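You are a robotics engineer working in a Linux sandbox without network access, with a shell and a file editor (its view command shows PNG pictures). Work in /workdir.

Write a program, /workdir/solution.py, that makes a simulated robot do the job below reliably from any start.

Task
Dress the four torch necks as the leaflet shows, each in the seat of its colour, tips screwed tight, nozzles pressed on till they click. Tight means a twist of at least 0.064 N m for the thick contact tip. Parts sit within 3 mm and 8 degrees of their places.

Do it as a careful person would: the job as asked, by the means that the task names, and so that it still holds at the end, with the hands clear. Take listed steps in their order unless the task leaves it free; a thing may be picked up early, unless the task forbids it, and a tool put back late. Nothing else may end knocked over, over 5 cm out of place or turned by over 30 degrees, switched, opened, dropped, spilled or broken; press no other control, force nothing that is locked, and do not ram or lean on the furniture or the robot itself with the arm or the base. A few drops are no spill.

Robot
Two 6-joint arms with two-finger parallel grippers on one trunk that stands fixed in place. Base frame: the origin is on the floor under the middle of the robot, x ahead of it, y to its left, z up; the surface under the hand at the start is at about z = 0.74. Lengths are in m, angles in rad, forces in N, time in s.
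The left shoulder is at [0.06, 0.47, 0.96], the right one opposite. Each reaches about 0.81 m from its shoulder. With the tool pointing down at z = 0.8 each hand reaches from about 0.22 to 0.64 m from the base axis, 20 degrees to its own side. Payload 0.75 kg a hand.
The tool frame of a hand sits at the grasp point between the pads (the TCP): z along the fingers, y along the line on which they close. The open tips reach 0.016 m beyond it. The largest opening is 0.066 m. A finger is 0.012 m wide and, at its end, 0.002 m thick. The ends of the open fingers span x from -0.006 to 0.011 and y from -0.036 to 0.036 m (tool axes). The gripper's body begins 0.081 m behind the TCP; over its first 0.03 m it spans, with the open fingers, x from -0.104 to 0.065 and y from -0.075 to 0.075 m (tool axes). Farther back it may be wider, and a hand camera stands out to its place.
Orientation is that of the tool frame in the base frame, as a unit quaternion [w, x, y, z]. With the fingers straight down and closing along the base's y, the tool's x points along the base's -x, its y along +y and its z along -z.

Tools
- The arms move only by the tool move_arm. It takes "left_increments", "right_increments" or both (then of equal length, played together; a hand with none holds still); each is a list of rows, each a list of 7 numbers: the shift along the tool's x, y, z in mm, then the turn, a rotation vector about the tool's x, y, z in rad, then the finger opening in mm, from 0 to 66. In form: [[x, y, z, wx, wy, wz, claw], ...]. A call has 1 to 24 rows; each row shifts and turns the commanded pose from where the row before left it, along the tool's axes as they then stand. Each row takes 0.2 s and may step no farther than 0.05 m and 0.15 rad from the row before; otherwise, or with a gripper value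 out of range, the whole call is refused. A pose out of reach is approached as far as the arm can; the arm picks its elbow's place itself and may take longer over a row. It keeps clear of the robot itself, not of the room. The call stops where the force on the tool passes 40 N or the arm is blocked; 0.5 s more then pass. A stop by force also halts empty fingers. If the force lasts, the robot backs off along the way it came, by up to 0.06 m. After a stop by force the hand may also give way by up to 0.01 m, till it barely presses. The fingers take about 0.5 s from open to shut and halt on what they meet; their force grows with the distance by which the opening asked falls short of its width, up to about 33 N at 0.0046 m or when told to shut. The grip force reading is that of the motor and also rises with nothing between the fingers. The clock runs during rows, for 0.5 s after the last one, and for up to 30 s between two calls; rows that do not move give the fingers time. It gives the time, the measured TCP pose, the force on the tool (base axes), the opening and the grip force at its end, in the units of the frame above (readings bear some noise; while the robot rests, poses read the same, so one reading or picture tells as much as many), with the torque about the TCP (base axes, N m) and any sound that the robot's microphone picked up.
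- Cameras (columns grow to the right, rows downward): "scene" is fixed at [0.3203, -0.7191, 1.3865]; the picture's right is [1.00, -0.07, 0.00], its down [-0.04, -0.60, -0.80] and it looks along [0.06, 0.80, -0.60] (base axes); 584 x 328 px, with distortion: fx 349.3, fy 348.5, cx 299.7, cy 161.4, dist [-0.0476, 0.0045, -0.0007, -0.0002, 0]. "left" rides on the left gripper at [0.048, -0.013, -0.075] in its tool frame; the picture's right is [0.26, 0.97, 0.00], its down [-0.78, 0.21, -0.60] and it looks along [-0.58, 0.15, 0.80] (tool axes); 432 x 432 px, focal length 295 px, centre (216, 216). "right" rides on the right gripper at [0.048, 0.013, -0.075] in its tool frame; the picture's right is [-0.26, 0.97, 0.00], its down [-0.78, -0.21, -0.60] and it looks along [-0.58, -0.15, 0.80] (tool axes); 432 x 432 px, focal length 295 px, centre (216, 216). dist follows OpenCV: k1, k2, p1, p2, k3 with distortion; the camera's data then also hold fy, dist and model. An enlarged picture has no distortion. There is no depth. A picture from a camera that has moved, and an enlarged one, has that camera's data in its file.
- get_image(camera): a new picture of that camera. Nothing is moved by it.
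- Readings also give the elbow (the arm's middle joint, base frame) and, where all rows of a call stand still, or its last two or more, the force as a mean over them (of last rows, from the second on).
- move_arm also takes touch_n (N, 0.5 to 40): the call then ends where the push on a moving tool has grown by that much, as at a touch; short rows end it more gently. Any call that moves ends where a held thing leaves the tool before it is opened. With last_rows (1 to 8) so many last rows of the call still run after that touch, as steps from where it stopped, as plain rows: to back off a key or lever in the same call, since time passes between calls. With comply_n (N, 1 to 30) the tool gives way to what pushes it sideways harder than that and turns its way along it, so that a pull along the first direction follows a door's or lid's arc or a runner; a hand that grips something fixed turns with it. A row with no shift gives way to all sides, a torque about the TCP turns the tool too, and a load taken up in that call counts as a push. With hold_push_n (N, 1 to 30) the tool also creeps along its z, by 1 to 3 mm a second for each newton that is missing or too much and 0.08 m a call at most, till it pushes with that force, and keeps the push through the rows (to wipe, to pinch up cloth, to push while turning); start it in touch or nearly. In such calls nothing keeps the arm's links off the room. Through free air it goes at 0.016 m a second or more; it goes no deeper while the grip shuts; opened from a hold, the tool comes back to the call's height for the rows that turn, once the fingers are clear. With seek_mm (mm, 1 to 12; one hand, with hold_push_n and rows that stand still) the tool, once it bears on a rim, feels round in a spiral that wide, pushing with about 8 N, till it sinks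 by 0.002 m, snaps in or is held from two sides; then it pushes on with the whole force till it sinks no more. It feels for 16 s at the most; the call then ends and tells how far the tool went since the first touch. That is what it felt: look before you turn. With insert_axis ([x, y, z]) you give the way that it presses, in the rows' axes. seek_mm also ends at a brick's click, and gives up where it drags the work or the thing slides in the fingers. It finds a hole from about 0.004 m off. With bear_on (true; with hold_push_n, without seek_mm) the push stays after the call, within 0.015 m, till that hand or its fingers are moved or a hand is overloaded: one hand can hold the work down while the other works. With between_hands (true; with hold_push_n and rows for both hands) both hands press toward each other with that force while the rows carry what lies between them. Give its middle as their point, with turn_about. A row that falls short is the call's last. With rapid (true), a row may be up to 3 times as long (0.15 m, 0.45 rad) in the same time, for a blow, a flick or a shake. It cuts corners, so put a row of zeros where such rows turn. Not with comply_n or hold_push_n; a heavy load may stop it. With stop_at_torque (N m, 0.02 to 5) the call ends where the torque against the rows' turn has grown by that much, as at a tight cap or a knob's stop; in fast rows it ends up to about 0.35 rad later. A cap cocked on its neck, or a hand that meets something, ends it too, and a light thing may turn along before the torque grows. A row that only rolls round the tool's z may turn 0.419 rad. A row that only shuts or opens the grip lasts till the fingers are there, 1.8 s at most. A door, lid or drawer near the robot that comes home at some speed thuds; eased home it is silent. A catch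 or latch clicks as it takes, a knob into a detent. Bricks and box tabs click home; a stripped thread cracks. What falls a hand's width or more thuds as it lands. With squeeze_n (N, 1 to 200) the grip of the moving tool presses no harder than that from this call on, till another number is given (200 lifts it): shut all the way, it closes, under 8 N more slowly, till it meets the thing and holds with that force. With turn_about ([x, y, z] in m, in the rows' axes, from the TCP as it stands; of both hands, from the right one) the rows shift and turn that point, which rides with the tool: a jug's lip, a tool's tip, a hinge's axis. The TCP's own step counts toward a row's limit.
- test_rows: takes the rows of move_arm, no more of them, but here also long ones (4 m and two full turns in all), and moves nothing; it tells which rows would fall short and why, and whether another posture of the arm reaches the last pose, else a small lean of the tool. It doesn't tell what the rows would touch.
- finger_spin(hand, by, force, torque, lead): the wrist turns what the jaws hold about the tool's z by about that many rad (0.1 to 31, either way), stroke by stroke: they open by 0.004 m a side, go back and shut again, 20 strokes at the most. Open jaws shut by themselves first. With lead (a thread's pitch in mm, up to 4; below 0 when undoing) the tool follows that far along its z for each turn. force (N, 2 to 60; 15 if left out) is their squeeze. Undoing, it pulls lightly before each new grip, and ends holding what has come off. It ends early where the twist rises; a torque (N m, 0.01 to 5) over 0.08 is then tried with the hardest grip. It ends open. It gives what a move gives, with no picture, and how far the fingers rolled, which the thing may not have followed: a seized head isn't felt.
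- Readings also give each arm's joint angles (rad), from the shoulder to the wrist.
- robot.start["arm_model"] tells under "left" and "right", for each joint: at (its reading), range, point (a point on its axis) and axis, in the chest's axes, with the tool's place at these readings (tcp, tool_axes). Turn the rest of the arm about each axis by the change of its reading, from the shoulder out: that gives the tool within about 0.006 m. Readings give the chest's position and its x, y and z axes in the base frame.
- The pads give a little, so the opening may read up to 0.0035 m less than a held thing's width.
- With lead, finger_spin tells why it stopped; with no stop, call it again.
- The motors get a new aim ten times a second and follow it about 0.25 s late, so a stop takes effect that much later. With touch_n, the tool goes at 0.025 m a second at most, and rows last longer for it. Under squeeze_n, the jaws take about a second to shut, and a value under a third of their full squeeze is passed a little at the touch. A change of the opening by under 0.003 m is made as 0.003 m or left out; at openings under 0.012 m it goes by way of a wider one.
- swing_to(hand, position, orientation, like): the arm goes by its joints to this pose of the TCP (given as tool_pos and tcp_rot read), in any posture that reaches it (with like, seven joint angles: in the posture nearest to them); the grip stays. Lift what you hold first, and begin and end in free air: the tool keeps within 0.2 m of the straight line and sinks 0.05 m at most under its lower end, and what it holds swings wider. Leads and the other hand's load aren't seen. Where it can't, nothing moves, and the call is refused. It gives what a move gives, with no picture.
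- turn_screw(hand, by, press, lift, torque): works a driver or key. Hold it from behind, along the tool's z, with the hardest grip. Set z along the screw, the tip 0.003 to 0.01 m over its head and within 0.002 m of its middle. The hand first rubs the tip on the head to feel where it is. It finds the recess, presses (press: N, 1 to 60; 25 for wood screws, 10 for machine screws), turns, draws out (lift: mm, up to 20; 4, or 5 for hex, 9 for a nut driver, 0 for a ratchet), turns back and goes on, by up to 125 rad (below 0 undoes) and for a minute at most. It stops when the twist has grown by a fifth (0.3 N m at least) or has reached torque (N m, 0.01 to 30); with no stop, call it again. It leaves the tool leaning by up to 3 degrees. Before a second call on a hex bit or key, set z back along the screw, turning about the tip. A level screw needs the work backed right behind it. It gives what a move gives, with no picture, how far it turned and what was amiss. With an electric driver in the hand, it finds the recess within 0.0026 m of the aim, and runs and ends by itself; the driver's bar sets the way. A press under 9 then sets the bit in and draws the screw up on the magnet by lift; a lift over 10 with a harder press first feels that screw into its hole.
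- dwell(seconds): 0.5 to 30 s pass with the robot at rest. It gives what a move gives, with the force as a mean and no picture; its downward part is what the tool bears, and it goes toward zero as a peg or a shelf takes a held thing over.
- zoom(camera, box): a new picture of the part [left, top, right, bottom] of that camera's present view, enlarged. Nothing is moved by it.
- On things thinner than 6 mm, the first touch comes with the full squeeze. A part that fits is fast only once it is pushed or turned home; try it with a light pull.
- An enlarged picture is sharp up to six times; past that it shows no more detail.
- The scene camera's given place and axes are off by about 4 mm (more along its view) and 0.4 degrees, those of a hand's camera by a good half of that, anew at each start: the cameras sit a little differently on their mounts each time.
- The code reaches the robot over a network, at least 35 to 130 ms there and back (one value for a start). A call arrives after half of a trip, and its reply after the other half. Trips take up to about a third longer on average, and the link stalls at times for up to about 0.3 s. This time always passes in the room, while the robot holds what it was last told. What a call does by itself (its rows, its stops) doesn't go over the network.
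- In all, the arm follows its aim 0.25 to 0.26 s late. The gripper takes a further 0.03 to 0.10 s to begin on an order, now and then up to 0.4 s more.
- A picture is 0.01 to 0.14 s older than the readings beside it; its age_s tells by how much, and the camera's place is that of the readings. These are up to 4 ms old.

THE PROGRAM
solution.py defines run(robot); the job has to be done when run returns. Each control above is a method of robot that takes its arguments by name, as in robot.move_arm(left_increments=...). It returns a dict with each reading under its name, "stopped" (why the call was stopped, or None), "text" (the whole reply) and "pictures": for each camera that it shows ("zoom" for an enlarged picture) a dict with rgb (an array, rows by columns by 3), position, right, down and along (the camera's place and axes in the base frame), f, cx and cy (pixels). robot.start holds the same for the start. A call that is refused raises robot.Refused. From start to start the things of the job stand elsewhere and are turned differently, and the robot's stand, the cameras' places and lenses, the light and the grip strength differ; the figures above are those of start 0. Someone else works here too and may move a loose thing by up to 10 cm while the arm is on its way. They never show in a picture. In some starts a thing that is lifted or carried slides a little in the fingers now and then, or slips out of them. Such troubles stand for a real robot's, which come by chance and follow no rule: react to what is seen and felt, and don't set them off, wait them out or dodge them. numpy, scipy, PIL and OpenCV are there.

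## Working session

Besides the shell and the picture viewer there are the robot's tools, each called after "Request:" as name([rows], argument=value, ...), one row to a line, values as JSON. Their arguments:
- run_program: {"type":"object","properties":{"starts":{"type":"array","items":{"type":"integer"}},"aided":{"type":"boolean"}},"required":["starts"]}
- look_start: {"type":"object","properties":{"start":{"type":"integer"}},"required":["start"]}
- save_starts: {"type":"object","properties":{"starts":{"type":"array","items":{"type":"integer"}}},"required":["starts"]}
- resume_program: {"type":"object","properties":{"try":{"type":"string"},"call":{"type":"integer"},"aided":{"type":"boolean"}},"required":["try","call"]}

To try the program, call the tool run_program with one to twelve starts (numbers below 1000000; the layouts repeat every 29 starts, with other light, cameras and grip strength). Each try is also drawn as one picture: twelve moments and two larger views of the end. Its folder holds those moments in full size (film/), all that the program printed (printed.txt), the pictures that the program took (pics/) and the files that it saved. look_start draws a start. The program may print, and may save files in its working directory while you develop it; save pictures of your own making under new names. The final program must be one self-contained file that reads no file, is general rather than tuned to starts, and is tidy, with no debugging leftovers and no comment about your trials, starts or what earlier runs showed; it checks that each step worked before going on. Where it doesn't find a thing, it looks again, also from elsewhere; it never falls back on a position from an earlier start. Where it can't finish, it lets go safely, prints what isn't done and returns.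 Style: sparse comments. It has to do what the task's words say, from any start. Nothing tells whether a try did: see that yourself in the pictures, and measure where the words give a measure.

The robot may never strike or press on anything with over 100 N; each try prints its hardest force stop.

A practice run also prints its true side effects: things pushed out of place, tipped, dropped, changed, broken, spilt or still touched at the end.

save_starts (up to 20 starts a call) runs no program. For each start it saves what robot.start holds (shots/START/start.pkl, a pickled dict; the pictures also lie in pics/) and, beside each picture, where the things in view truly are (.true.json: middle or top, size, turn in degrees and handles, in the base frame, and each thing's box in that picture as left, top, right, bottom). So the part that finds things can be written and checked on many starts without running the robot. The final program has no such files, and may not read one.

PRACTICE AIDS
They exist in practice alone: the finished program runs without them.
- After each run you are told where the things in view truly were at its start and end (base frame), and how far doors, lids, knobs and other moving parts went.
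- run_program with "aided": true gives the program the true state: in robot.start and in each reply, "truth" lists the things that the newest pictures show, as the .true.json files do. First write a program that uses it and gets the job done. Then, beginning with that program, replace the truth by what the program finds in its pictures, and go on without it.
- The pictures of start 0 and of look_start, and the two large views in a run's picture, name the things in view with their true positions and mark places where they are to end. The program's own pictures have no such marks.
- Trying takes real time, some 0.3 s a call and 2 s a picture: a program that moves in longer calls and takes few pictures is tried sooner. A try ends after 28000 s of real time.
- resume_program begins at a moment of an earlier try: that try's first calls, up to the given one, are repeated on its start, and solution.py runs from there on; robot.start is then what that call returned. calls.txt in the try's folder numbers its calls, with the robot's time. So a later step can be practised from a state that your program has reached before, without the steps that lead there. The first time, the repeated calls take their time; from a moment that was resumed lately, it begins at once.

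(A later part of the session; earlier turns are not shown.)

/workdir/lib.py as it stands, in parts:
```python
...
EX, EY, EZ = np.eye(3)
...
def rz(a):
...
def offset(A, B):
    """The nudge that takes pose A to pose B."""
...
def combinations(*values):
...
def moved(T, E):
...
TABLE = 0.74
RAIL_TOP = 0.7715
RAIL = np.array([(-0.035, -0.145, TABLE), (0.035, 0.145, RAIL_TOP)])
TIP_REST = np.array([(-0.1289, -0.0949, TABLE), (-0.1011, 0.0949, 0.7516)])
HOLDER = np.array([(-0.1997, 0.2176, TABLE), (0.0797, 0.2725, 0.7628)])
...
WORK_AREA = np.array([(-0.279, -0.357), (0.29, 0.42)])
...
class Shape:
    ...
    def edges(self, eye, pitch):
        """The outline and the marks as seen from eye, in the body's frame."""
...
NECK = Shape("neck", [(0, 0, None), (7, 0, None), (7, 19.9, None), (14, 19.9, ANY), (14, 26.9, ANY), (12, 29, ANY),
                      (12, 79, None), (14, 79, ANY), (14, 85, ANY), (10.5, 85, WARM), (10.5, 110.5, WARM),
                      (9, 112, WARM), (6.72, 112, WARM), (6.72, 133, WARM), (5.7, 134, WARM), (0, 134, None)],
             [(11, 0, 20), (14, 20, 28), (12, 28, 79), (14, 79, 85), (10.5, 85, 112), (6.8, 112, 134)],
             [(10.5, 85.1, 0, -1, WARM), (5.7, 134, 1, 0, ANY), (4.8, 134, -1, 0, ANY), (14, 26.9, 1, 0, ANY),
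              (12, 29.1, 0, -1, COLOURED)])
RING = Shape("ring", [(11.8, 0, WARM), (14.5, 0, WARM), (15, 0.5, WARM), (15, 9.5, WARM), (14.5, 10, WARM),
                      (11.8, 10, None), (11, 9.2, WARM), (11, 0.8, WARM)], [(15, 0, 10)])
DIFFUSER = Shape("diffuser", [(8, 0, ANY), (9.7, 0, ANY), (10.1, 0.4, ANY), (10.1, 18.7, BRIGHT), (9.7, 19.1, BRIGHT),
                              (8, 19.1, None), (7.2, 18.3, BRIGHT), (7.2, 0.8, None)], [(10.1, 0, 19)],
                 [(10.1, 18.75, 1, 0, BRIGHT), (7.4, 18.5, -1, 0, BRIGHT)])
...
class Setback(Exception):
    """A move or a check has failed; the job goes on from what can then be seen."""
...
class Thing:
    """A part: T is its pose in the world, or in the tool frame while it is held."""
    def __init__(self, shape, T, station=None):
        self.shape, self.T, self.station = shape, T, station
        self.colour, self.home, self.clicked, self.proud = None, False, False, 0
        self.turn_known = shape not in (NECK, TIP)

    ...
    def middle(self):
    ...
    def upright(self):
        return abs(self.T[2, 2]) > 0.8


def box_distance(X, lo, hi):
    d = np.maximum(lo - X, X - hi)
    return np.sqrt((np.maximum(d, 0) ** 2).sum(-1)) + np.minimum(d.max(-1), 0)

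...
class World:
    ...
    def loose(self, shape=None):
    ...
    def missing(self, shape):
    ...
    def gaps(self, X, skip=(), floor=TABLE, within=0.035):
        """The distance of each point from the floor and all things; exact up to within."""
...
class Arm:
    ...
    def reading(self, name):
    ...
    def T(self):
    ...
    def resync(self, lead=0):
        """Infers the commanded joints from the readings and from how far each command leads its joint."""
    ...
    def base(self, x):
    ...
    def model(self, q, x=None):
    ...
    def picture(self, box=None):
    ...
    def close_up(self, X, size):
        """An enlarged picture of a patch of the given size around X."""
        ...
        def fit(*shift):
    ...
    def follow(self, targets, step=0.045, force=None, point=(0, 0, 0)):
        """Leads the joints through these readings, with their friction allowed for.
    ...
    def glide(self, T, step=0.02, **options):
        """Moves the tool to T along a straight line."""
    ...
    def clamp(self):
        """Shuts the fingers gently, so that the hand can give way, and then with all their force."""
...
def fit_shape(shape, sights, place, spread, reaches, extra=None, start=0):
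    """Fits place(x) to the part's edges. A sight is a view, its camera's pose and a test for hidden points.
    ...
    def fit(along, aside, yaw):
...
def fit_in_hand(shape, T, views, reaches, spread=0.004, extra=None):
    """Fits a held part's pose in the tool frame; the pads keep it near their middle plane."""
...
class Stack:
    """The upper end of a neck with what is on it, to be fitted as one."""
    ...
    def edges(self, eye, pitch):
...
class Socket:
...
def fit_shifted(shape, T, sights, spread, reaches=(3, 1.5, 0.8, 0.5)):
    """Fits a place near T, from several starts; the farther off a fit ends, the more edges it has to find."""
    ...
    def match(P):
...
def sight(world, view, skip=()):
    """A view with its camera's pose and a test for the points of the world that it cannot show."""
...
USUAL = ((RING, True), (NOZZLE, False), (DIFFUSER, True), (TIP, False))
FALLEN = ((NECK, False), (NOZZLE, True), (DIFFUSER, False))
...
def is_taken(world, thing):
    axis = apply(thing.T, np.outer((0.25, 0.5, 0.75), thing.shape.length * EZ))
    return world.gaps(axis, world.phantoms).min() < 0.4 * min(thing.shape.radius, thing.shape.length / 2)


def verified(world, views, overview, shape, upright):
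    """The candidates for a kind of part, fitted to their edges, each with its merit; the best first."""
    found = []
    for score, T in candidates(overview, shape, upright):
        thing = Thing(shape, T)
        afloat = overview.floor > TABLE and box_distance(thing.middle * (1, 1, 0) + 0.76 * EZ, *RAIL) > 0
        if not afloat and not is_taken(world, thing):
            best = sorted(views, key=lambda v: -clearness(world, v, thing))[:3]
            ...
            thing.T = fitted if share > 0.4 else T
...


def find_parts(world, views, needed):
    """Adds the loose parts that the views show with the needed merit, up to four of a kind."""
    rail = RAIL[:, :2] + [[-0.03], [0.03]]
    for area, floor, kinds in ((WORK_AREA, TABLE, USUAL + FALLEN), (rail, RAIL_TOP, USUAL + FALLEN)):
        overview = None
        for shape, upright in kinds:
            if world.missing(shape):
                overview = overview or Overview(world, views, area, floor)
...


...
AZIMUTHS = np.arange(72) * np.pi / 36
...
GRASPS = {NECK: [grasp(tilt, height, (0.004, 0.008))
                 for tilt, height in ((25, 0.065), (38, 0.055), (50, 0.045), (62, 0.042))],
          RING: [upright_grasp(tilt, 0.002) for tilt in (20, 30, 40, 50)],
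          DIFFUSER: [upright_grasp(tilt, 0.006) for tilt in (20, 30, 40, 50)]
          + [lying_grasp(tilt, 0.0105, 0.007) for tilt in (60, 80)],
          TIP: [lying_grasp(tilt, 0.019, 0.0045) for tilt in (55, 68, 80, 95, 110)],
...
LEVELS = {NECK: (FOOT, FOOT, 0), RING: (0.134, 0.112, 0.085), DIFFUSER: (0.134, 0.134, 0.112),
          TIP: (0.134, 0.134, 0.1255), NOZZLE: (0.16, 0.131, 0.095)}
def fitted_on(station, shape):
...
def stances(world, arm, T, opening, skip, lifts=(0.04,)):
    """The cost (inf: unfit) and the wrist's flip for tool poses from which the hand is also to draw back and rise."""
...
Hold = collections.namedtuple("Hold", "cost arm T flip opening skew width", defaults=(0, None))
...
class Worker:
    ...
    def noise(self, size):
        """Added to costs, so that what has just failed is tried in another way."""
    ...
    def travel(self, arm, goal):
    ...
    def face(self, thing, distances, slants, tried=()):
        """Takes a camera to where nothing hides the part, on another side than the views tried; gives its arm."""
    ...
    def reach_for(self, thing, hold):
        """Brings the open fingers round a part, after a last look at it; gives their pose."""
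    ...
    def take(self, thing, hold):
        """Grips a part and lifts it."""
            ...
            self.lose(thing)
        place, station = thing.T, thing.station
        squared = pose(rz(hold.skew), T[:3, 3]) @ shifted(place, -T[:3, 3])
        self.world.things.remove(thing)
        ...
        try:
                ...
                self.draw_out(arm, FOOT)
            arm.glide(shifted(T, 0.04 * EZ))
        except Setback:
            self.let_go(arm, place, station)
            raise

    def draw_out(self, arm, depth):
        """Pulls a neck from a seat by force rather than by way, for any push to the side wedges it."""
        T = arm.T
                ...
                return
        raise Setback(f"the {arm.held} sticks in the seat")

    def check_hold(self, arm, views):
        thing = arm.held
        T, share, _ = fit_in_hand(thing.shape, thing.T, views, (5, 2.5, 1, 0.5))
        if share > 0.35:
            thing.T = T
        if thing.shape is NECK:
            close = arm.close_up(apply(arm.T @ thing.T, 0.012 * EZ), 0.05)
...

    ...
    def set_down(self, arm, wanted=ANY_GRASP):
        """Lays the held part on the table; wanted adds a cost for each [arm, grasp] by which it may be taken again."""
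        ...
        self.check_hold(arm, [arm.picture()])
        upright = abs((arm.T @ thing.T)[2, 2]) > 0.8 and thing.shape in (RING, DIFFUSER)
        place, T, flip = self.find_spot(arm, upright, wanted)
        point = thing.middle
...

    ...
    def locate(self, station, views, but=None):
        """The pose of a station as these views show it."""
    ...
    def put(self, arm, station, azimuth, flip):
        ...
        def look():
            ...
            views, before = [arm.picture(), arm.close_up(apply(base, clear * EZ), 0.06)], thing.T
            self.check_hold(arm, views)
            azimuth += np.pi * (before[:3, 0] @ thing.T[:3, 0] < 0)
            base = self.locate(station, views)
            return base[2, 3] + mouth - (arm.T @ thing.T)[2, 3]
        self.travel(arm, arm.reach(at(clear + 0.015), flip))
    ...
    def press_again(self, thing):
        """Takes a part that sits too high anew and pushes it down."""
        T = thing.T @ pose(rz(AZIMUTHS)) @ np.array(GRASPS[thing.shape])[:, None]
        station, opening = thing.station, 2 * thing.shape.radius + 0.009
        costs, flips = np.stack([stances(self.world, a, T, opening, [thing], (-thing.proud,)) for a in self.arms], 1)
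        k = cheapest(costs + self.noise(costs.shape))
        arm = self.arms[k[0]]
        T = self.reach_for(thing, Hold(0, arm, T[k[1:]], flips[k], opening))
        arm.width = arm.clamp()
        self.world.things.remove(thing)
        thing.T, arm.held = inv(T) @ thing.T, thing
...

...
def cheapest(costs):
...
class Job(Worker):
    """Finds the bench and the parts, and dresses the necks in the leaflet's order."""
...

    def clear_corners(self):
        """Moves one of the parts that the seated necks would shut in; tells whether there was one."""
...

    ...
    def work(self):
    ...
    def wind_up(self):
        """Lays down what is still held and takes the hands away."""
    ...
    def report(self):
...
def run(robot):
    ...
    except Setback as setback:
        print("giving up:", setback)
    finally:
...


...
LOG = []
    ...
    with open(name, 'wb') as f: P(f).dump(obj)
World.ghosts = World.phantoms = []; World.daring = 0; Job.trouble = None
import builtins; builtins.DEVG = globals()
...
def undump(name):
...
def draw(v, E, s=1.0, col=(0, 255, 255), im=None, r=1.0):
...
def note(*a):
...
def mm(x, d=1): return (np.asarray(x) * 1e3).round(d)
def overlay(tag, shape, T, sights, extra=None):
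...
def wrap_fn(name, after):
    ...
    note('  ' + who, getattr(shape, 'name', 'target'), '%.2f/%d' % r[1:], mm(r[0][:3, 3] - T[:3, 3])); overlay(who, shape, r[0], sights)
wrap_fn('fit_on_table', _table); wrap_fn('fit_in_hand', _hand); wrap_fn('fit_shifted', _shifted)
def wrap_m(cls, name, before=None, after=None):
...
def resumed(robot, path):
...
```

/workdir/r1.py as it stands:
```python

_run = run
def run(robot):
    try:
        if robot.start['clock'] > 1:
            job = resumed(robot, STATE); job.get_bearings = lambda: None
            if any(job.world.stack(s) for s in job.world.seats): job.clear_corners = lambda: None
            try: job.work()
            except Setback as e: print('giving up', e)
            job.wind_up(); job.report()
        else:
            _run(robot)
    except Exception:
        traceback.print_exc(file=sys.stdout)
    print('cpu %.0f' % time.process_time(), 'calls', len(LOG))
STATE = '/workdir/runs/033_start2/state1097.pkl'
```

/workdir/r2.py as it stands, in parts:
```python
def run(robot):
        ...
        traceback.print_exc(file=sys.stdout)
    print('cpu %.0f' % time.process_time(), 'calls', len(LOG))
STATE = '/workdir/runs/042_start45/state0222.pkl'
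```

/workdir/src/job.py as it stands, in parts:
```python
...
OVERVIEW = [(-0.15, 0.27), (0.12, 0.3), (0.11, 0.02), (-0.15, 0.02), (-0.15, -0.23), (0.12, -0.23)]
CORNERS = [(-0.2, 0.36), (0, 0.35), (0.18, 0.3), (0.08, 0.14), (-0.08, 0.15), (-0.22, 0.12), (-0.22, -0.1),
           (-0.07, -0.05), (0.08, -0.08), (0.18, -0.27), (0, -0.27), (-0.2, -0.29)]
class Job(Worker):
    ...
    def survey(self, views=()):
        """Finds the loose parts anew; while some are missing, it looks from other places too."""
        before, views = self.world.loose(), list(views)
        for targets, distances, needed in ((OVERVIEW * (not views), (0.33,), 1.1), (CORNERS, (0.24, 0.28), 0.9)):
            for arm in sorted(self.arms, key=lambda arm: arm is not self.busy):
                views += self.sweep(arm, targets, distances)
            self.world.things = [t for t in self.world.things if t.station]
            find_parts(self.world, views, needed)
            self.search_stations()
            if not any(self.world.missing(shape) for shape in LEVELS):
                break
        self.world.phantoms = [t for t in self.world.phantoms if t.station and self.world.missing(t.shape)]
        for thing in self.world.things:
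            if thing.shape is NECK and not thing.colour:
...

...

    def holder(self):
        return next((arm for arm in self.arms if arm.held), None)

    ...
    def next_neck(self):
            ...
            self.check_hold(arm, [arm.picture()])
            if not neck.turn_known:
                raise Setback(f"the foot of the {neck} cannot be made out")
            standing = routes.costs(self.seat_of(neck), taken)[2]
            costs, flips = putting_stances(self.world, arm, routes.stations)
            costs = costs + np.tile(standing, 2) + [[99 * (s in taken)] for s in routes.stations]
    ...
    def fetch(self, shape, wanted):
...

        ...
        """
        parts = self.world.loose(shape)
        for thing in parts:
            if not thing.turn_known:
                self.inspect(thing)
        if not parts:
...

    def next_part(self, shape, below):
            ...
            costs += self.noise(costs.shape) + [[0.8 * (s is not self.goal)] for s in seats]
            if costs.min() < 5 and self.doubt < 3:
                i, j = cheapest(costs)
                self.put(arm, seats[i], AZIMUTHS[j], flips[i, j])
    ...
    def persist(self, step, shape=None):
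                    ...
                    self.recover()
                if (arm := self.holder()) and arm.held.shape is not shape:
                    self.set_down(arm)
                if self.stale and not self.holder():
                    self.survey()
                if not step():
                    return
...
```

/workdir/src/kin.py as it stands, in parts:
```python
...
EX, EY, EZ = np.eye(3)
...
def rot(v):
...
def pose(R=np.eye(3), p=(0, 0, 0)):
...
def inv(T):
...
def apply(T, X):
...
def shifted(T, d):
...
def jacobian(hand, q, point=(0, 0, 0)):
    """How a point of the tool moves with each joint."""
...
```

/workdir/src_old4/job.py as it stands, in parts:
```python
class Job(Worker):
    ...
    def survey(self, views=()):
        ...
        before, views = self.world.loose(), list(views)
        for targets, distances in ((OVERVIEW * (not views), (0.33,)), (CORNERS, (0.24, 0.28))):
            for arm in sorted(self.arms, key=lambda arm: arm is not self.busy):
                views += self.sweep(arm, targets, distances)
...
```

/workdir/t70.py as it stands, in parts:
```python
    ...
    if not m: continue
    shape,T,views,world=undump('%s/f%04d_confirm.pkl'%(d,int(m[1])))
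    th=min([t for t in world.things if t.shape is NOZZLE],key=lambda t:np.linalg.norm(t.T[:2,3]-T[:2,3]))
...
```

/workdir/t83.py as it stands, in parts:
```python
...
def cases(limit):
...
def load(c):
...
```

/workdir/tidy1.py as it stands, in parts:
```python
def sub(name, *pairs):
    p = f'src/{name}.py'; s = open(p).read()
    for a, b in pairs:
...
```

```bash
cd /workdir && rm -rf src_old9 && cp -r src src_old9 && cat > ed.py <<'E'
def sub(name, *pairs):
    p = f'src/{name}.py'; s = open(p).read()
    for a, b in pairs:
        assert s.count(a) == 1, (name, a, s.count(a))
        s = s.replace(a, b)
    open(p, 'w').write(s)
E
python - <<'E'
from ed import sub
sub('parts',
('''    def fit(x=0, z=0, swing=0):
        spreads = [spread, 0.001, spread, 25 * spread, 0.04, 0.2 if extra else 1e-6]
        return fit_shape(shape, sights, place, spreads, reaches, extra, (x, 0, z, swing, 0, 0))
    fits = [fit()]
    if fits[0][1] < 0.75 and not extra:
        fits += map(fit, *combinations((-0.005, 0, 0.005), (-0.005, 0, 0.005), (-0.35, 0, 0.35)))
''','''    def fit(along=0, aside=0, swing=0):
        x, _, z = along * T[:3, 2] + aside * across
        spreads = [spread, 0.001, spread, 25 * spread, 0.04, 0.2 if extra else 1e-6]
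        return fit_shape(shape, sights, place, spreads, reaches, extra, (x, 0, z, swing, 0, 0))
    fits = [fit()]
    if fits[0][1] < 0.75 and not extra:
        slides, swing = (np.arange(-0.03, 0.007, 0.006), 0.2) if shape is NECK else ((-0.005, 0, 0.005), 0.35)
        fits += map(fit, *combinations(slides, (-0.005, 0, 0.005), (-swing, 0, swing)))
'''))
E
./mk r1.py && cat > t85.py <<'E'
exec(open('t83.py').read().split("if __name__")[0])
def one(c):
    shape,T0,views=load(c); t=time.time()
    f=fit_in_hand(shape,T0,views,(5,2.5,1,0.5))
    return '%s %s was %.2f now %.2f/%d'%(c[0][5:-9],shape.name,c[1],f[1],f[2]), mm(c[2],0), mm(offset(T0,f[0]),0), round(time.time()-t,1)
if __name__=='__main__':
    C=cases(dict(neck=0.7,nozzle=0.58,tip=0.62,ring=0.75,diffuser=0.48)); print(len(C))
    with Pool() as p:
        for r in p.imap(one,C): print(*r)
E
python t85.py
```

```text
33
041_start11/f0150 diffuser was 0.46 now 0.45/175 [  1.   0.  -0. -21.  55.  16.] [  1.   0.  -1. -21.  54.  16.] 0.5
041_start11/f0459 diffuser was 0.47 now 0.47/178 [  1.  -0.   3. -10.  43.   4.] [ 1. -0.  3. -9. 42.  3.] 0.6
041_start12/f1249 tip was 0.48 now 0.45/75 [  2.  -0.  -2.  12. 107. -84.] [  3.  -1.  -1.  11. 104. -79.] 0.3
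041_start17/f0220 neck was 0.50 now 0.91/413 [  1.   0.  -2. -24. -27.  11.] [ -4.  -2.   1.  -5. -84.   2.] 2.7
041_start17/f0314 neck was 0.34 now 0.84/524 [ -11.   -2.    7.   23. -287.   -7.] [  -2.   -4.   15.   41. -174.  -15.] 2.8
041_start17/f0316 neck was 0.44 now 0.84/524 [  -8.   -2.   12.   32. -223.  -11.] [  -2.   -4.   15.   42. -175.  -15.] 2.8
041_start17/f0321 neck was 0.64 now 0.88/743 [ 6. -2.  1. 13. 30. -3.] [ 6. -1.  4. 11. 44. -3.] 5.9
041_start8/f0140 diffuser was 0.47 now 0.47/193 [  2.  -0.   1.  18.  32. -11.] [ 3. -0. -0. 12. 19. -7.] 0.5
041_start8/f1403 nozzle was 0.53 now 0.55/371 [ -2.  -1.   2.  -1.   0. -10.] [ -2.  -1.   2.  -1.   1. -11.] 1.1
041_start9/f1010 tip was 0.47 now 0.61/90 [  0.  -0.   4.  -2. -36.  81.] [  0.  -0.   5. -56.  22.  85.] 0.4
041_start9/f1343 nozzle was 0.48 now 0.46/201 [-11.  -0.  20.  -4. 347.  32.] [-11.  -0.  20.  -4. 345.  33.] 0.5
042_start12/f1292 tip was 0.37 now 0.34/64 [ -4.   0.  -6.  12.  50. -31.] [ -3.  -1.  -1.   6.  50. -16.] 0.3
042_start15/f0338 neck was 0.39 now 0.93/472 [ 4.  0.  6. -5.  2.  4.] [12.  0. 14. -5.  8.  4.] 2.7
042_start15/f0343 neck was 0.48 now 0.94/711 [ 5.  0.  5.  1. 13. -1.] [ 8.  0.  8.  0. 14. -0.] 5.3
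042_start15/f1540 nozzle was 0.51 now 0.55/372 [ -2.  -2.   2.  -1. -13. -23.] [-2. -1.  0. -1. 24. -9.] 1.1
042_start15/f1552 nozzle was 0.54 now 0.68/338 [  4.   1.  -2.   0. -13.  10.] [ 2.  1. -2.  1.  3. 12.] 1.0
042_start34/f0308 neck was 0.68 now 0.67/413 [ 1.  0.  1.  1.  4. -0.] [ 1.  0.  1.  1.  7. -0.] 2.6
042_start34/f0545 diffuser was 0.45 now 0.46/201 [  3.   0.   0. -15.  10.   6.] [  3.   0.   0. -16.   7.   6.] 0.5
042_start36/f0096 nozzle was 0.39 now 0.39/221 [ -9.  -5.  -9. -46. 417. -56.] [-10.  -5. -10. -44. 429. -53.] 0.5
042_start36/f0373 neck was 0.45 now 0.81/515 [ -2.  -0.   9.   2. -92.  -1.] [  -5.    0.   14.   -2. -172.    1.] 2.8
042_start42/f0148 nozzle was 0.48 now 0.50/156 [ -3.  -0.  -7.  -0. 119.  -0.] [-1.  0. -3.  5. 14.  5.] 0.5
042_start42/f0204 neck was 0.69 now 0.69/606 [ 0. -0. -0.  2.  1. -1.] [-0. -0.  0.  2.  1. -1.] 5.3
042_start42/f0246 neck was 0.68 now 0.70/399 [ 0.  0. -0. -4.  2.  5.] [ 0.  0. -0. -3. -1.  4.] 2.6
042_start42/f0432 ring was 0.74 now 0.74/130 [ 1.  0. -1.  5. -5. -3.] [ 1.  0. -1.  5. -6. -3.] 0.4
047_start32/f0095 neck was 0.69 now 0.69/644 [-0. -0. -0. -0. -0.  0.] [ 0.  0. -0. -0. -0.  0.] 5.4
047_start32/f1387 nozzle was 0.56 now 0.57/456 [ -1.  -1.   2.  -1. -29. -15.] [ -1.  -1.   2.  -1. -28. -15.] 1.1
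047_start35/f0118 nozzle was 0.56 now 0.57/229 [  4.   1.   1.   0. -32.  -8.] [  4.   1.   1.   0. -32.  -8.] 0.6
047_start38/f0967 tip was 0.60 now 0.62/110 [  0.   0.   0.   1. -37.  27.] [  0.   0.   1.   1. -42.  25.] 0.6
047_start41/f0312 neck was 0.27 now 0.92/460 [ -2.   2.   4. -22. -37.  17.] [  11.    3.   22.  -31. -175.   20.] 2.8
047_start41/f0318 neck was 0.23 now 0.36/739 [ -10.   -3.    3.   20. -322.  -11.] [   8.   -8.   21.   78. -222.  -48.] 4.8
047_start41/f0637 neck was 0.37 now 0.87/517 [  -3.   -1.    6.   14. -102.   -6.] [  -9.   -0.   16.    4. -238.   -1.] 2.8
047_start41/f0642 neck was 0.54 now 0.94/682 [ 20.   0.  -3.   3. 288.  -1.] [ 17.   1.  -0.  -8. 175.   4.] 5.3
047_start41/f0654 neck was 0.52 now 0.94/677 [ -6.   2.   2. -16. -84.  10.] [  -9.    2.    3.  -26. -200.   15.] 5.3
```

```bash
cd /workdir && grep -h "hand neck.*yaw" runs/04[1-7]*/notes.txt | awk '{print substr($5,1,4)}' | sort -n | awk '{a[NR]=$1} END{print NR; for(i=1;i<=25;i++) printf "%s ", a[i]; print a[int(NR/10)], a[int(NR/2)]}'; grep "hand neck 0.[0-4].*yaw" runs/04[1-7]*/notes.txt | cut -c1-130; sed -n '/^#4[23][0-9] /,/^#56[0-9] /p' runs/047_start35/notes.txt | cut -c1-200 | head -70
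```

```text
412
0.12 0.20 0.22 0.35 0.35 0.38 0.41 0.45 0.52 0.52 0.54 0.70 0.71 0.71 0.72 0.72 0.73 0.73 0.74 0.74 0.75 0.76 0.76 0.76 0.77 0.79 0.90
runs/041_start17/notes.txt:#221 456   hand neck 0.41/702 [  0.    0.4   0.  -21.5  -0.2 -40.2] yaw 58.7
runs/041_start17/notes.txt:#315 580   hand neck 0.22/739 [ -0.9  -0.7   0.2 105.3 -25.3 222.5] yaw 34.7
runs/041_start17/notes.txt:#317 580   hand neck 0.38/779 [ 0.1 -0.2 -0.1  6.7  0.3 22.4] yaw 107.0
runs/042_start15/notes.txt:#339 572   hand neck 0.35/782 [-0.1 -0.  -0.1  8.2 -1.9 10.9] yaw -32.3
runs/042_start15/notes.txt:#344 576   hand neck 0.45/751 [ 0.3 -0.  -0.7  3.4  7.   3.5] yaw 77.2
runs/047_start41/notes.txt:#313 613   hand neck 0.20/781 [ 1.2  0.5 -0.8 63.1 39.6 85.8] yaw 3.9
runs/047_start41/notes.txt:#319 623   hand neck 0.12/754 [ 0.2  0.1 -0.3  8.8 10.5 15.9] yaw 59.3
runs/047_start41/notes.txt:#638 1159   hand neck 0.35/799 [  -0.2    0.1    0.2  -60.2   -5.2 -169.4] yaw 82.5
#428 696   width 28.0
#429 696   hand ring 0.94/147 [ -0.6   0.3   4.8  -2.7 -10.3   1. ] 
#429 696 PUT ring the white seat left az 100 q [-28  28  91   0  41   2]
#430 701 !! SETBACK stopped in row 19 (left hand): the held thing left the tool; the commanded pose is now the measured one < send follow travel put next_part
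#430 701 RECOVER
#448 736   locate target 0.67/285 [-0.5  0.3  0. ]
#448 736   UNSEEN ring 0.26/176 proud 0.0 home False
#451 740   locate target 0.90/303 [-0.2  0.4  0.5]
#451 740   UNSEEN ring 0.29/139 proud 0.0 home False
#484 795   locate target 0.63/268 [-0.4 -0.2  0.4]
#484 795   UNSEEN ring 0.32/82 proud 0.0 home False
#487 800   locate target 0.89/316 [-0.2  0.2  0.7]
#487 800   UNSEEN ring 0.32/178 proud 0.0 home False
#487 800 SURVEY [('r', -75, 348), ('n', -172, 116), ('n', 75, -261), ('n', -156, -181), ('n', -43, -202), ('d', -166, -231), ('d', -121, -294), ('d', -197, -70), ('d', 0, -236), ('t', -188, -26), ('t'
#487 800 TAKE ring [-75. 348. 745.] left cost 0.0 tilt 50 az 10 op 37 skew 0.0 q [ -8  31 143 -17 -45   1]
#490 807   table ring 0.87/134 [-0.7  0.2  0. ]
#501 820   width 28.5
#502 820   hand ring 0.95/96 [ 0.8  0.3  0.5 -1.4 -4.6  1.7] 
#502 820 PUT ring the white seat left az 245 q [-11  44  75 -50  75 114]
#507 828   hand ring 0.86/192 [ 0.3 -0.1 -0.5  0.1  0.2 -0.1] 
#507 828   locate target 0.49/274 [-0.5  0.7  1. ]
#516 838   sink [ 3.2 -1.4  5.5] F [-0.1, 1.4, 17.2] op 0.0285
#519 840   hand ring 0.85/192 [-0.1  0.1  0.1  0.8 14.9 -0.9] 
#519 840   locate target 0.51/220 [-1.   0.3  0.7]
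#528 850   sink [-0.6  0.2 -3.9] F [-3.1, 0.6, 1.7] op 0.0285
#533 855   letgo [  0. 108. 837.] err [ 1.7 -1.8 11.7] op 0.0285 clicks 0
#537 858   locate target 0.62/298 [-0.3  0.5  0.7]
#537 858   confirm ring 0.76/176 proud 10.01 home False
#537 858 PRESS ring the white seat
#539 863   refit ring 0.64/107 [0.2 0.4 0.3]
#550 877   letgo [  0. 108. 837.] err [ 4.6 -3.1 11. ] op 0.0283 clicks 0
#554 880   locate target 0.75/310 [-0.2 -0.   0.9]
#554 880   confirm ring 0.66/218 proud 9.49 home False
#554 880 PRESS ring the white seat
#556 882   refit ring 0.63/87 [ 0.3 -0.2  1. ]
#568 897   letgo [  0. 108. 837.] err [ 4.9 -3.2 11.2] op 0.028 clicks 0
```

```bash
cd /workdir && grep -n "def jacobian" -A12 src/kin.py && python - <<'E'
from ed import sub
sub('arm',
('''        self.resync()

    def grip(''','''        load = self.reading("ft_force") @ jacobian(self.hand, self.q, (0, 0, 0))
        self.resync(-load / self.STIFFNESS * (1, 1, 0, 0, 0, 0))

    def grip('''),
('''        if force is None:
            seen = self.cmd''','''        if force is None:
            missed = np.linalg.norm(offset(self.T, self.model(at))[:3])
            if missed > 0.002 and np.linalg.norm(self.reading("ft_force")) > 22:
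                self.follow([self.q], force=np.zeros(3))
                raise Setback("the hand has met something")
            seen = self.cmd'''))
sub('parts',
('''def find_foot(T, view):''','''def fit_askew(shape, base, heights, sights):
    """Fits a part that hangs on the neck at base, starting from these heights and from a lean to each side."""
    def place(x):
        return base @ pose(rot(np.append(x[3:], 0)), x[:3])

    def fit(height, lean, side):
        return fit_shape(shape, sights, lambda x: shifted(place(x), height * EZ), [0.004] * 3 + [0.3] * 2,
                         (4, 2, 1, 0.5), start=(0, 0, 0, lean * np.cos(side), lean * np.sin(side)))
    return max(map(fit, *combinations(heights, (0.1, 0.35), AZIMUTHS[::12])), key=support)


def find_foot(T, view):'''))
E
./mk r1.py && cat > t86.py <<'E'
import glob,re,os,time
exec(open('off.py').read())
from multiprocessing import Pool
def cases():
    out=[]
    for f in sorted(glob.glob('runs/04[1-7]*/notes.txt')):
        for l in open(f):
            m=re.match(r'#(\d+) \d+\s+UNSEEN (ring|diffuser|nozzle|tip) ',l)
            if m: out.append(os.path.dirname(f)+'/f%04d_confirm.pkl'%int(m[1]))
    return out
def one(p):
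    shape,T,views,w=undump(p); t0=time.time()
    seat=min(w.seats,key=lambda s:np.linalg.norm(s.T[:2,3]-T[:2,3])); w.things=[t for t in w.things if not(t.station is seat and t.shape is shape)]
    stack=w.stack(seat); sights=[sight(w,v,stack) for v in views]
    B,share,_=fit_shifted(Stack(stack),seat.T,sights,[0.001,0.001,0.0006]); B=B if share>0.4 else seat.T
    sights=[sight(w,v) for v in views]; clear,_,rest=LEVELS[shape]
    f=fit_askew(shape,B,np.arange(rest,clear,0.007),sights)
    ims=[]
    for v,cam,hid in sights:
        E=moved(f[0],shape.edges(apply(inv(f[0]),cam[:3,3]),0.002)); ims.append(draw(v,E[~hid(E[:,:3],cam[:3,3])],r=0.8))
    cv2.imwrite('v/k_%s_%s.jpg'%(p.split('/')[1],p[-16:-12]),ims[-1])
    return p[5:-12],shape.name,seat.colour,'%.2f/%d'%f[1:],mm(f[0][:3,3]-B[:3,3]),round(np.arccos(f[0][2,2]),2),round(time.time()-t0,1)
if __name__=='__main__':
    C=cases(); print(len(C))
    with Pool() as p:
        for r in p.imap(one,C): print(*r)
E
python t86.py
```

```text
117:def jacobian(hand, q, point=(0, 0, 0)):
118-    """How a point of the tool moves with each joint."""
119-    elbow, wrist, axes, T = chain(hand, q)
120-    return np.cross(axes, apply(T, point) - np.array([SHOULDER[hand]] * 2 + [elbow] + [wrist] * 3)).T
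121-
122-
123-def gravity_torques(hand, q):
124-    elbow, wrist, axes, T = chain(hand, q)
125-    upper, fore, tool = elbow - SHOULDER[hand], wrist - elbow, T[..., :3, :3] @ (-0.008, 0, 0.09)
126-    moments = {4: 0.75 * tool, 2: 0.75 * tool + 1.175 * fore, 1: 0.75 * tool + 1.175 * fore + 2.03 * upper}
127-    out = np.zeros(np.shape(q))
128-    for j, m in moments.items():
129-        out[..., j] = 9.81 * (m[..., 0] * axes[j][..., 1] - m[..., 1] * axes[j][..., 0])
36
041_start17/f1118 tip red 0.85/26 [ -3.    0.6 130.1] 0.38 0.4
041_start17/f1149 tip red 0.95/42 [ -1.8   2.3 128.5] 0.14 0.6
041_start17/f1184 tip red 0.66/44 [ -4.5   2.  131.4] 0.37 0.5
041_start17/f1216 tip red 0.83/60 [ -1.5   1.  127.5] 0.07 0.7
041_start17/f1249 tip red 0.91/44 [ -0.6   1.4 128.2] 0.12 0.7
041_start17/f1281 tip red 0.90/48 [ -0.4   2.4 129.2] 0.19 0.7
041_start17/f1321 tip red 0.88/24 [ -2.    0.9 130.3] 0.38 0.4
041_start2/f0602 tip red 0.90/142 [ -0.1  -1.1 126.8] 0.09 1.0
041_start8/f1527 nozzle white 0.90/392 [ 1.5  0.7 96.5] 0.05 5.1
041_start8/f1530 nozzle white 0.90/504 [-0.   0.5 96. ] 0.03 5.3
041_start8/f1536 nozzle white 0.78/498 [-0.2  0.2 95.9] 0.03 5.3
041_start8/f1539 nozzle white 0.92/502 [ 0.1  0.6 95.9] 0.03 5.4
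041_start9/f1390 nozzle white 0.89/498 [ 0.4  0.3 96. ] 0.04 5.5
047_start35/f0448 ring white 0.98/161 [  0.3  -0.9 106.4] 0.38 2.9
047_start35/f0451 ring green 0.45/93 [  2.5   4.7 108.5] 0.44 2.7
047_start35/f0484 ring white 0.94/141 [ -0.1  -0.3 106.9] 0.38 3.1
047_start35/f0487 ring green 0.36/116 [  3.2   4.5 112.9] 0.21 2.9
047_start35/f0591 ring green 0.44/111 [-0.1 -5.9 99.3] 0.39 2.5
047_start35/f0626 ring green 0.55/168 [-1.1  5.9 82. ] 0.07 2.8
047_start35/f0643 ring green 0.49/126 [ -0.9   0.9 116.5] 0.29 2.7
047_start35/f0678 ring green 0.35/137 [ -2.7  -3.  113. ] 0.14 2.6
047_start35/f0696 ring green 0.38/130 [ -1.7   0.7 116.2] 0.3 2.6
047_start35/f0729 ring green 0.33/130 [ -2.    2.2 124.4] 0.3 2.7
047_start35/f0747 ring green 0.59/169 [ -0.2   0.6 119.9] 0.49 2.7
047_start35/f0781 ring green 0.51/84 [  5.9   2.3 110.5] 0.31 2.7
047_start35/f0798 ring green 0.41/143 [ -4.3   0.8 110.5] 0.32 2.6
047_start35/f0832 ring green 0.47/182 [-6.   2.9 88.3] 0.07 2.5
047_start35/f0850 ring green 0.37/141 [  3.4   4.2 110.1] 0.25 2.6
047_start35/f0884 ring green 0.43/178 [-3.6  1.3 86.3] 0.08 2.4
047_start35/f0903 ring green 0.42/102 [  0.9   0.3 126.3] 0.31 2.4
047_start35/f0936 ring green 0.43/126 [  1.    0.5 114.5] 0.29 2.6
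047_start41/f1447 tip blue 0.07/152 [ -0.5   1.  125.7] 0.05 0.6
047_start41/f1453 tip blue 0.46/122 [ -4.1   1.4 123.4] 0.24 1.0
047_start41/f1456 tip blue 0.31/186 [  2.4   1.7 135. ] 0.35 1.3
047_start41/f1478 tip white 0.39/202 [ -3.7   1.4 130.3] 0.05 1.0
047_start41/f1481 tip blue 0.59/163 [ -2.6   3.4 130.9] 0.16 1.0
```

```bash
cd /workdir && python - <<'E'
from ed import sub
sub('parts',
('''def fit_askew(shape, base, heights, sights):
    """Fits a part that hangs on the neck at base, starting from these heights and from a lean to each side."""
    def place(x):
        return base @ pose(rot(np.append(x[3:], 0)), x[:3])

    def fit(height, lean, side):
        return fit_shape(shape, sights, lambda x: shifted(place(x), height * EZ), [0.004] * 3 + [0.3] * 2,
                         (4, 2, 1, 0.5), start=(0, 0, 0, lean * np.cos(side), lean * np.sin(side)))
    return max(map(fit, *combinations(heights, (0.1, 0.35), AZIMUTHS[::12])), key=support)
''','''def fit_askew(shape, base, heights, sights):
    """Fits a part that hangs on the neck at base, starting from these heights and from a lean to each side."""
    def fit(height, lean, side):
        def place(x):
            return base @ pose(rot(x[3] * EX + x[4] * EY), x[:3] + height * EZ)
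        start = np.array((0, 0, 0, np.cos(side), np.sin(side))) * lean
        return fit_shape(shape, sights, place, [0.004] * 3 + [0.3] * 2, (4, 2, 1, 0.5), start=start)
    return max(map(fit, *combinations(heights, (0.1, 0.35), range(6))), key=support)
'''))
sub('world',
('''        self.colour, self.home, self.clicked, self.proud = None, False, False, 0
''','''        self.colour, self.home, self.clicked, self.proud, self.presses = None, False, False, 0, 0
'''),
('''        return abs(self.T[2, 2]) > 0.8
''','''        return abs(self.T[2, 2]) > 0.8

    @property
    def aloft(self):
        return self.T[2, 3] > RAIL_TOP + 0.035
'''))
sub('find',
('''        afloat = overview.floor > TABLE and box_distance(thing.middle * (1, 1, 0) + 0.76 * EZ, *RAIL) > 0
''','''        afloat = world.gaps(np.append(thing.middle[:2], overview.floor - 0.001)) > 0
'''),
('''    rail = RAIL[:, :2] + [[-0.03], [0.03]]
    for area, floor, kinds in ((WORK_AREA, TABLE, USUAL + FALLEN), (rail, RAIL_TOP, USUAL + FALLEN)):
        overview = None
        for shape, upright in kinds:
''','''    tops = [(box[:, :2] + [[-0.03], [0.03]], box[1, 2]) for box in (RAIL, HOLDER, TIP_REST)]
    for area, floor in [(WORK_AREA, TABLE)] + tops:
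        overview = None
        for shape, upright in USUAL + FALLEN:
'''),
('''    axis = apply(thing.T, np.outer((0.25, 0.5, 0.75), thing.shape.length * EZ))
    return world.gaps(axis, world.phantoms).min() < 0.4 * min(thing.shape.radius, thing.shape.length / 2)
''','''    length, size = thing.shape.length, min(thing.shape.radius, thing.shape.length / 2)
    axis = apply(thing.T, np.linspace(0.7 * size * EZ, (length - 0.7 * size) * EZ, 3))
    return world.gaps(axis, world.phantoms, 0).min() < 0.4 * size
'''))
sub('skills',
('''        place, station = thing.T, thing.station
''','''        place, station, lift = thing.T, thing.station, 0.07 if thing.aloft else 0.04
'''),
('''            arm.glide(shifted(T, 0.04 * EZ))
        except Setback:''','''            arm.glide(shifted(T, lift * EZ))
        except Setback:'''),
('''        """Pulls a neck from a seat by force rather than by way, for any push to the side wedges it."""''',
 '''        """Pulls a part up by force rather than by way, for any push to the side wedges it."""'''),
('''raise Setback(f"the {arm.held} sticks in the seat")''','''raise Setback(f"the {arm.held} sticks")'''),
('''    def check_hold(self, arm, views):
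''','''    def check_hold(self, arm, views):
        """Places the held part anew in the hand; a neck's turn is known as long as its foot is made out."""
'''),
('''            if share > 0.35:
                thing.T, thing.turn_known = T, True
''','''            thing.T, thing.turn_known = (T, True) if share > 0.5 else (thing.T, False)
'''),
('''        upright = abs((arm.T @ thing.T)[2, 2]) > 0.8 and thing.shape in (RING, DIFFUSER)
''','''        upright = thing.shape is RING or thing.shape is DIFFUSER and abs((arm.T @ thing.T)[2, 2]) > 0.8
'''),
('''            self.check_hold(arm, views)
            azimuth''','''            self.check_hold(arm, views)
            if thing.shape is NECK and not thing.turn_known:
                raise Setback(f"the foot of the {thing} cannot be made out")
            azimuth'''),
('''        """Takes a part that sits too high anew and pushes it down."""
        T = thing.T @ pose(rz(AZIMUTHS)) @ np.array(GRASPS[thing.shape])[:, None]
        station, opening = thing.station, 2 * thing.shape.radius + 0.009
        costs, flips = np.stack([stances(self.world, a, T, opening, [thing], (-thing.proud,)) for a in self.arms], 1)
        k = cheapest(costs + self.noise(costs.shape))
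        arm = self.arms[k[0]]
        T = self.reach_for(thing, Hold(0, arm, T[k[1:]], flips[k], opening))
        arm.width = arm.clamp()
''','''        """Grips a part that sits too high and pushes it down; one that does not give way is taken off again."""
        T = thing.T @ pose(rz(AZIMUTHS)) @ np.array(GRASPS[thing.shape])[:, None]
        station, opening, stuck = thing.station, 2 * thing.shape.radius + 0.009, thing.presses > 2
        lifts = (0.035, 0.07) if stuck else (-thing.proud,)
        costs, flips = np.stack([stances(self.world, a, T, opening, [thing], lifts) for a in self.arms], 1)
        k = cheapest(costs + self.noise(costs.shape) + 0.3 * thing.presses * self.random.random(costs.shape))
        arm = self.arms[k[0]]
        hold = Hold(0, arm, T[k[1:]], flips[k], opening)
        if stuck:
            self.take(thing, hold)
            thing.presses, self.stale = 0, True
            return
        T = self.reach_for(thing, hold)
        arm.width, thing.presses = arm.clamp(), thing.presses + 1
'''))
sub('job',
('''        for targets, distances, needed in ((OVERVIEW * (not views), (0.33,), 1.1), (CORNERS, (0.24, 0.28), 0.9)):
''','''        for targets, distances in ((OVERVIEW * (not views), (0.33,)), (CORNERS, (0.24, 0.28))):
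'''),
('''            find_parts(self.world, views, needed)
''','''            find_parts(self.world, views, 1.25)
'''),
('''                break
        self.world.phantoms''','''                break
        self.search_necks()
        find_parts(self.world, views, 0.9)
        self.world.phantoms'''),
('''    def holder(self):
''','''    def search_necks(self):
        """Looks whether a missing part hangs askew on a neck."""
        for shape, seat in itertools.product(list(LEVELS)[1:], self.world.seats):
            if self.world.missing(shape) and self.world.stack(seat):
                (clear, _, rest), thing = LEVELS[shape], fitted_on(seat, shape)
                arm = self.face(thing, (0.15, 0.2, 0.26), (0.7, 0.9, 1.1))
                views = [arm.picture(), arm.close_up(thing.middle + (clear - rest) / 2 * EZ, shape.length + 0.07)]
                sights, heights = [sight(self.world, v) for v in views], np.arange(rest, clear, 0.007)
                T, share, count = fit_askew(shape, self.locate(seat, views), heights, sights)
                if share > 0.72 and share * count > 60:
                    self.world.things.append(Thing(shape, T))

    def holder(self):
'''),
('''            if not neck.turn_known:
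                raise Setback(f"the foot of the {neck} cannot be made out")
            standing''','''            if not neck.turn_known:
                self.travel(arm, arm.rest)
                raise Setback(f"the foot of the {neck} cannot be made out")
            standing'''),
('''        parts = self.world.loose(shape)
        for thing in parts:
            if not thing.turn_known:
''','''        parts = [t for t in self.world.loose(shape) if t.aloft] or self.world.loose(shape)
        for thing in parts:
            if not thing.turn_known:
'''),
('''            if costs.min() < 5 and self.doubt < 3:
''','''            if costs.min() < 5:
'''),
('''                if (arm := self.holder()) and arm.held.shape is not shape:
                    self.set_down(arm)
                if self.stale and not self.holder():
                    self.survey()
''','''                if (arm := self.holder()) and (arm.held.shape is not shape or self.stale or failed > 2):
                    self.set_down(arm)
                if self.stale:
                    self.survey()
'''))
E
grep -n "def persist" -A24 src/job.py
```

```text
270:    def persist(self, step, shape=None):
271-        """Repeats a step for parts of one kind till there is nothing left to it; starts afresh after each setback."""
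272-        self.doubt = 0
273-        for _ in range(60):
274-            try:
275-                if self.trouble:
276-                    self.recover()
277-                if (arm := self.holder()) and (arm.held.shape is not shape or self.stale or failed > 2):
278-                    self.set_down(arm)
279-                if self.stale:
280-                    self.survey()
281-                if not step():
282-                    return
283-                self.trouble, self.doubt = None, max(self.doubt - 0.5, 0)
284-            except FAILURES as setback:
285-                print("setback:", setback)
286-                self.trouble, self.doubt = setback, self.doubt + 1
287-                if self.doubt > 7:
288-                    break
289-        raise Setback(str(self.trouble or "the work does not get on"))
290-
291-    def review(self):
292-        """Looks at all nozzles once more; tells whether one needed another push."""
293-        for seat in self.world.seats:
294-            if nozzle := self.part_on(seat, NOZZLE):
```

```bash
cd /workdir && python - <<'E'
from ed import sub
sub('job',
('''        self.doubt = 0
        for _ in range(60):''','''        self.doubt = failed = 0
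        for _ in range(60):'''),
('''or self.stale or failed > 2):''','''or self.stale or failed % 4 == 3):'''),
('''                self.trouble, self.doubt = None, max(self.doubt - 0.5, 0)
''','''                self.trouble, self.doubt, failed = None, max(self.doubt - 0.5, 0), 0
'''),
('''                self.trouble, self.doubt = setback, self.doubt + 1
''','''                self.trouble, self.doubt, failed = setback, self.doubt + 1, failed + 1
'''))
sub('skills',
('''        station, opening, stuck = thing.station, 2 * thing.shape.radius + 0.009, thing.presses > 2
''','''        station, opening = thing.station, 2 * thing.shape.radius + 0.009
        stuck = thing.presses > 1 and thing.proud > 0.005
'''))
sub('dev',
('''World.ghosts = World.phantoms = [];''','''Thing.presses = 0; World.ghosts = World.phantoms = [];'''),
('''wrap_fn('fit_on_table', _table);''','''def _askew(who, r, shape, base, heights, sights):
    note('  askew', shape.name, '%.2f/%d' % r[1:], mm(r[0][:3, 3] - base[:3, 3])); overlay('askew', shape, r[0], sights)
wrap_fn('fit_askew', _askew); wrap_fn('fit_on_table', _table);'''))
E
ls runs/047_start35/state* | head -30 | tr '\n' ' '; sed -n '428,432p' runs/047_start35/calls.txt; sed -i "s#^STATE.*#STATE = '/workdir/runs/047_start35/state0428.pkl'#" r1.py; ./mk r1.py; python t84.py
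```

```text
runs/047_start35/state0071.pkl runs/047_start35/state0102.pkl runs/047_start35/state0132.pkl runs/047_start35/state0154.pkl runs/047_start35/state0160.pkl runs/047_start35/state0188.pkl runs/047_start35/state0200.pkl runs/047_start35/state0223.pkl runs/047_start35/state0234.pkl runs/047_start35/state0254.pkl runs/047_start35/state0263.pkl runs/047_start35/state0286.pkl runs/047_start35/state0299.pkl runs/047_start35/state0321.pkl runs/047_start35/state0332.pkl runs/047_start35/state0354.pkl runs/047_start35/state0365.pkl runs/047_start35/state0381.pkl runs/047_start35/state0394.pkl runs/047_start35/state0414.pkl runs/047_start35/state0428.pkl runs/047_start35/state0487.pkl runs/047_start35/state0501.pkl runs/047_start35/state0537.pkl runs/047_start35/state0554.pkl runs/047_start35/state0572.pkl runs/047_start35/state0626.pkl runs/047_start35/state0678.pkl runs/047_start35/state0729.pkl runs/047_start35/state0781.pkl 428 696.3 s move_arm
429 696.3 s get_image
430 701.3 s move_arm
431 702.5 s move_arm
432 704.7 s move_arm
042_start12 15 [(0.96, 'nozzle'), (1.4, 'nozzle')] [(0.6, 'diffuser', False), (0.58, 'diffuser', False)]
042_start15 16 [(1.4, 'tip'), (1.47, 'tip')] [(0.63, 'diffuser', False), (0.6, 'diffuser', False)]
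042_start17 16 [(1.19, 'diffuser'), (1.45, 'ring')] [(0.75, 'diffuser', False), (0.66, 'nozzle', False)]
042_start19 16 [(1.44, 'nozzle'), (1.44, 'tip')] [(0.82, 'diffuser', False), (0.81, 'diffuser', False)]
042_start29 16 [(1.34, 'nozzle'), (1.36, 'tip')] [(0.79, 'nozzle', False), (0.77, 'diffuser', False)]
042_start30 16 [(1.47, 'ring'), (1.48, 'nozzle')] [(0.75, 'diffuser', False), (0.67, 'nozzle', False)]
042_start33 16 [(1.28, 'nozzle'), (1.45, 'tip')] [(0.81, 'diffuser', False), (0.78, 'diffuser', False)]
042_start34 16 [(1.38, 'tip'), (1.42, 'nozzle')] [(0.76, 'nozzle', True), (0.75, 'nozzle', False)]
042_start36 16 [(1.28, 'nozzle'), (1.45, 'tip')] [(0.84, 'diffuser', False), (0.82, 'diffuser', False)]
042_start42 16 [(1.31, 'nozzle'), (1.37, 'tip')] [(0.79, 'diffuser', False), (0.77, 'diffuser', False)]
042_start45 16 [(1.13, 'nozzle'), (1.31, 'nozzle')] [(1.17, 'nozzle', True), (0.67, 'nozzle', True)]
042_start6 16 [(1.43, 'nozzle'), (1.47, 'tip')] [(0.73, 'diffuser', False), (0.67, 'diffuser', False)]
047_start31 16 [(1.2, 'nozzle'), (1.45, 'tip')] [(0.78, 'diffuser', False), (0.75, 'diffuser', False)]
047_start32 16 [(1.46, 'tip'), (1.48, 'nozzle')] [(0.74, 'nozzle', True), (0.69, 'diffuser', False)]
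047_start35 16 [(1.37, 'nozzle'), (1.42, 'nozzle')] [(0.74, 'diffuser', False), (0.69, 'diffuser', False)]
047_start37 16 [(1.26, 'nozzle'), (1.4, 'nozzle')] [(0.67, 'diffuser', False), (0.61, 'diffuser', False)]
047_start38 16 [(1.39, 'tip'), (1.44, 'nozzle')] [(0.82, 'diffuser', False), (0.8, 'diffuser', False)]
047_start39 16 [(1.54, 'nozzle'), (1.54, 'tip')] [(0.8, 'nozzle', True), (0.75, 'neck', False)]
047_start40 16 [(1.43, 'tip'), (1.45, 'nozzle')] [(0.79, 'diffuser', False), (0.73, 'diffuser', False)]
047_start41 15 [(1.45, 'tip'), (1.47, 'nozzle')] [(0.65, 'diffuser', False), (0.57, 'diffuser', False)]
047_start43 16 [(0.97, 'nozzle'), (1.43, 'ring')] [(0.86, 'nozzle', False), (0.86, 'nozzle', False)]
047_start44 16 [(1.39, 'tip'), (1.53, 'tip')] [(0.71, 'diffuser', False), (0.67, 'diffuser', False)]
047_start46 16 [(1.32, 'nozzle'), (1.38, 'nozzle')] [(0.72, 'neck', False), (0.65, 'diffuser', False)]
047_start47 16 [(1.46, 'nozzle'), (1.49, 'tip')] [(0.85, 'nozzle', False), (0.64, 'diffuser', False)]
```

Request:
resume_program(try="047_start35", call=428)

```text
start 35: the program ran to its end; ended at 712 s after 13 calls; force stops 0; side effects: none; picture: runs/048_start35/film.png
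truly, at the start (base frame, m): white torch neck middle [0.5, 0.365, 0.811], turned -70.0 degrees; insulator ring middle [0.295, 0.425, 0.745], turned 98.0 degrees; gas diffuser middle [0.525, -0.117, 0.749], turned -36.0 degrees; blue torch neck middle [0.36, 0.365, 0.811], turned -125.0 degrees; insulator ring middle [0.45, 0.468, 0.745], turned 46.0 degrees; gas diffuser middle [0.404, -0.174, 0.749], turned 138.0 degrees; red torch neck middle [0.57, 0.365, 0.811], turned -30.0 degrees; insulator ring middle [0.617, 0.08, 0.745], turned -116.0 degrees; gas diffuser middle [0.358, -0.111, 0.749], turned 173.0 degrees; green torch neck middle [0.43, 0.365, 0.811], turned -90.0 degrees; insulator ring middle [0.366, 0.016, 0.745], turned 165.0 degrees; gas diffuser middle [0.599, 0.029, 0.749], turned 113.0 degrees; thick contact tip middle [0.427, 0.008, 0.746], turned 140.0 degrees; wide gas nozzle middle [0.464, 0.043, 0.754], turned -90.0 degrees; thick contact tip middle [0.633, -0.056, 0.746], turned 73.0 degrees; wide gas nozzle middle [0.482, -0.083, 0.754], turned -99.0 degrees
truly, at the end (base frame, m): white torch neck middle [0.525, 0.228, 0.819], turned -90.0 degrees; insulator ring middle [0.333, 0.148, 0.745], turned 97.0 degrees; gas diffuser middle [0.525, -0.117, 0.749], turned -36.0 degrees; blue torch neck middle [0.525, 0.156, 0.819], turned -90.0 degrees; gas diffuser middle [0.404, -0.174, 0.749], turned 138.0 degrees; red torch neck middle [0.525, 0.084, 0.819], turned -90.0 degrees; insulator ring middle [0.525, 0.085, 0.842], turned 25.0 degrees; gas diffuser middle [0.358, -0.111, 0.749], turned 173.0 degrees; green torch neck middle [0.525, 0.012, 0.819], turned 90.0 degrees; insulator ring middle [0.525, 0.156, 0.842], turned -170.0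 degrees; gas diffuser middle [0.329, 0.05, 0.749], turned 109.0 degrees; thick contact tip middle [0.427, 0.008, 0.746], turned 140.0 degrees; wide gas nozzle middle [0.353, 0.237, 0.754], turned -90.0 degrees; thick contact tip middle [0.351, -0.176, 0.746], turned -63.0 degrees; wide gas nozzle middle [0.482, -0.083, 0.754], turned -99.0 degrees; thick contact tip middle [0.337, 0.094, 0.746], turned -2.0 degrees
Traceback (most recent call last):
  File "solution.py", line 2626, in run
    try: job.work()
         ~~~~~~~~^^
  File "solution.py", line 2432, in work
    self.persist(self.next_neck, NECK)
    ~~~~~~~~~~~~^^^^^^^^^^^^^^^^^^^^^^
  File "solution.py", line 2411, in persist
    if not step():
           ~~~~^^
  File "solution.py", line 2576, in g
    if before: before(self, *a, **k)
               ~~~~~~^^^^^^^^^^^^^^^
  File "solution.py", line 2592, in _state
    s.n = len(LOG); dump('state%04d.pkl' % len(LOG), s)
                    ~~~~^^^^^^^^^^^^^^^^^^^^^^^^^^^^^^^
  File "solution.py", line 2513, in dump
    with open(name, 'wb') as f: P(f).dump(obj)
                                ~~~~~~~~~^^^^^
AttributeError: Can't get local object 'run.<locals>.<lambda>'
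cpu 1 calls 441
```

```bash
cd /workdir && cat > r1.py <<'E'

_run = run
def run(robot):
    try:
        if robot.start['clock'] > 1:
            job = resumed(robot, STATE); Job.get_bearings = lambda s: None
            PREP(job)
            _persist = Job.persist
            def stage_done(s, step, shape=None):
                name = getattr(step, '__name__', 'part')
                if name == 'clear_corners' and any(s.world.stack(t) for t in s.world.seats): return
                if shape and name != 'review' and sum(t.shape is shape and t.home for t in s.world.things) == 4: return
                _persist(s, step, shape)
                if shape is not None and shape.name == UNTIL: raise Setback('enough')
            Job.persist = stage_done
            try: job.work()
            except Setback as e: print('giving up', e)
            job.wind_up(); job.report()
        else:
            _run(robot)
    except Exception:
        traceback.print_exc(file=sys.stdout)
    print('cpu %.0f' % time.process_time(), 'calls', len(LOG))
def PREP(job): pass
UNTIL = 'ring'
STATE = '/workdir/runs/047_start35/state0428.pkl'
E
./mk r1.py
```

```text
(no output)
```

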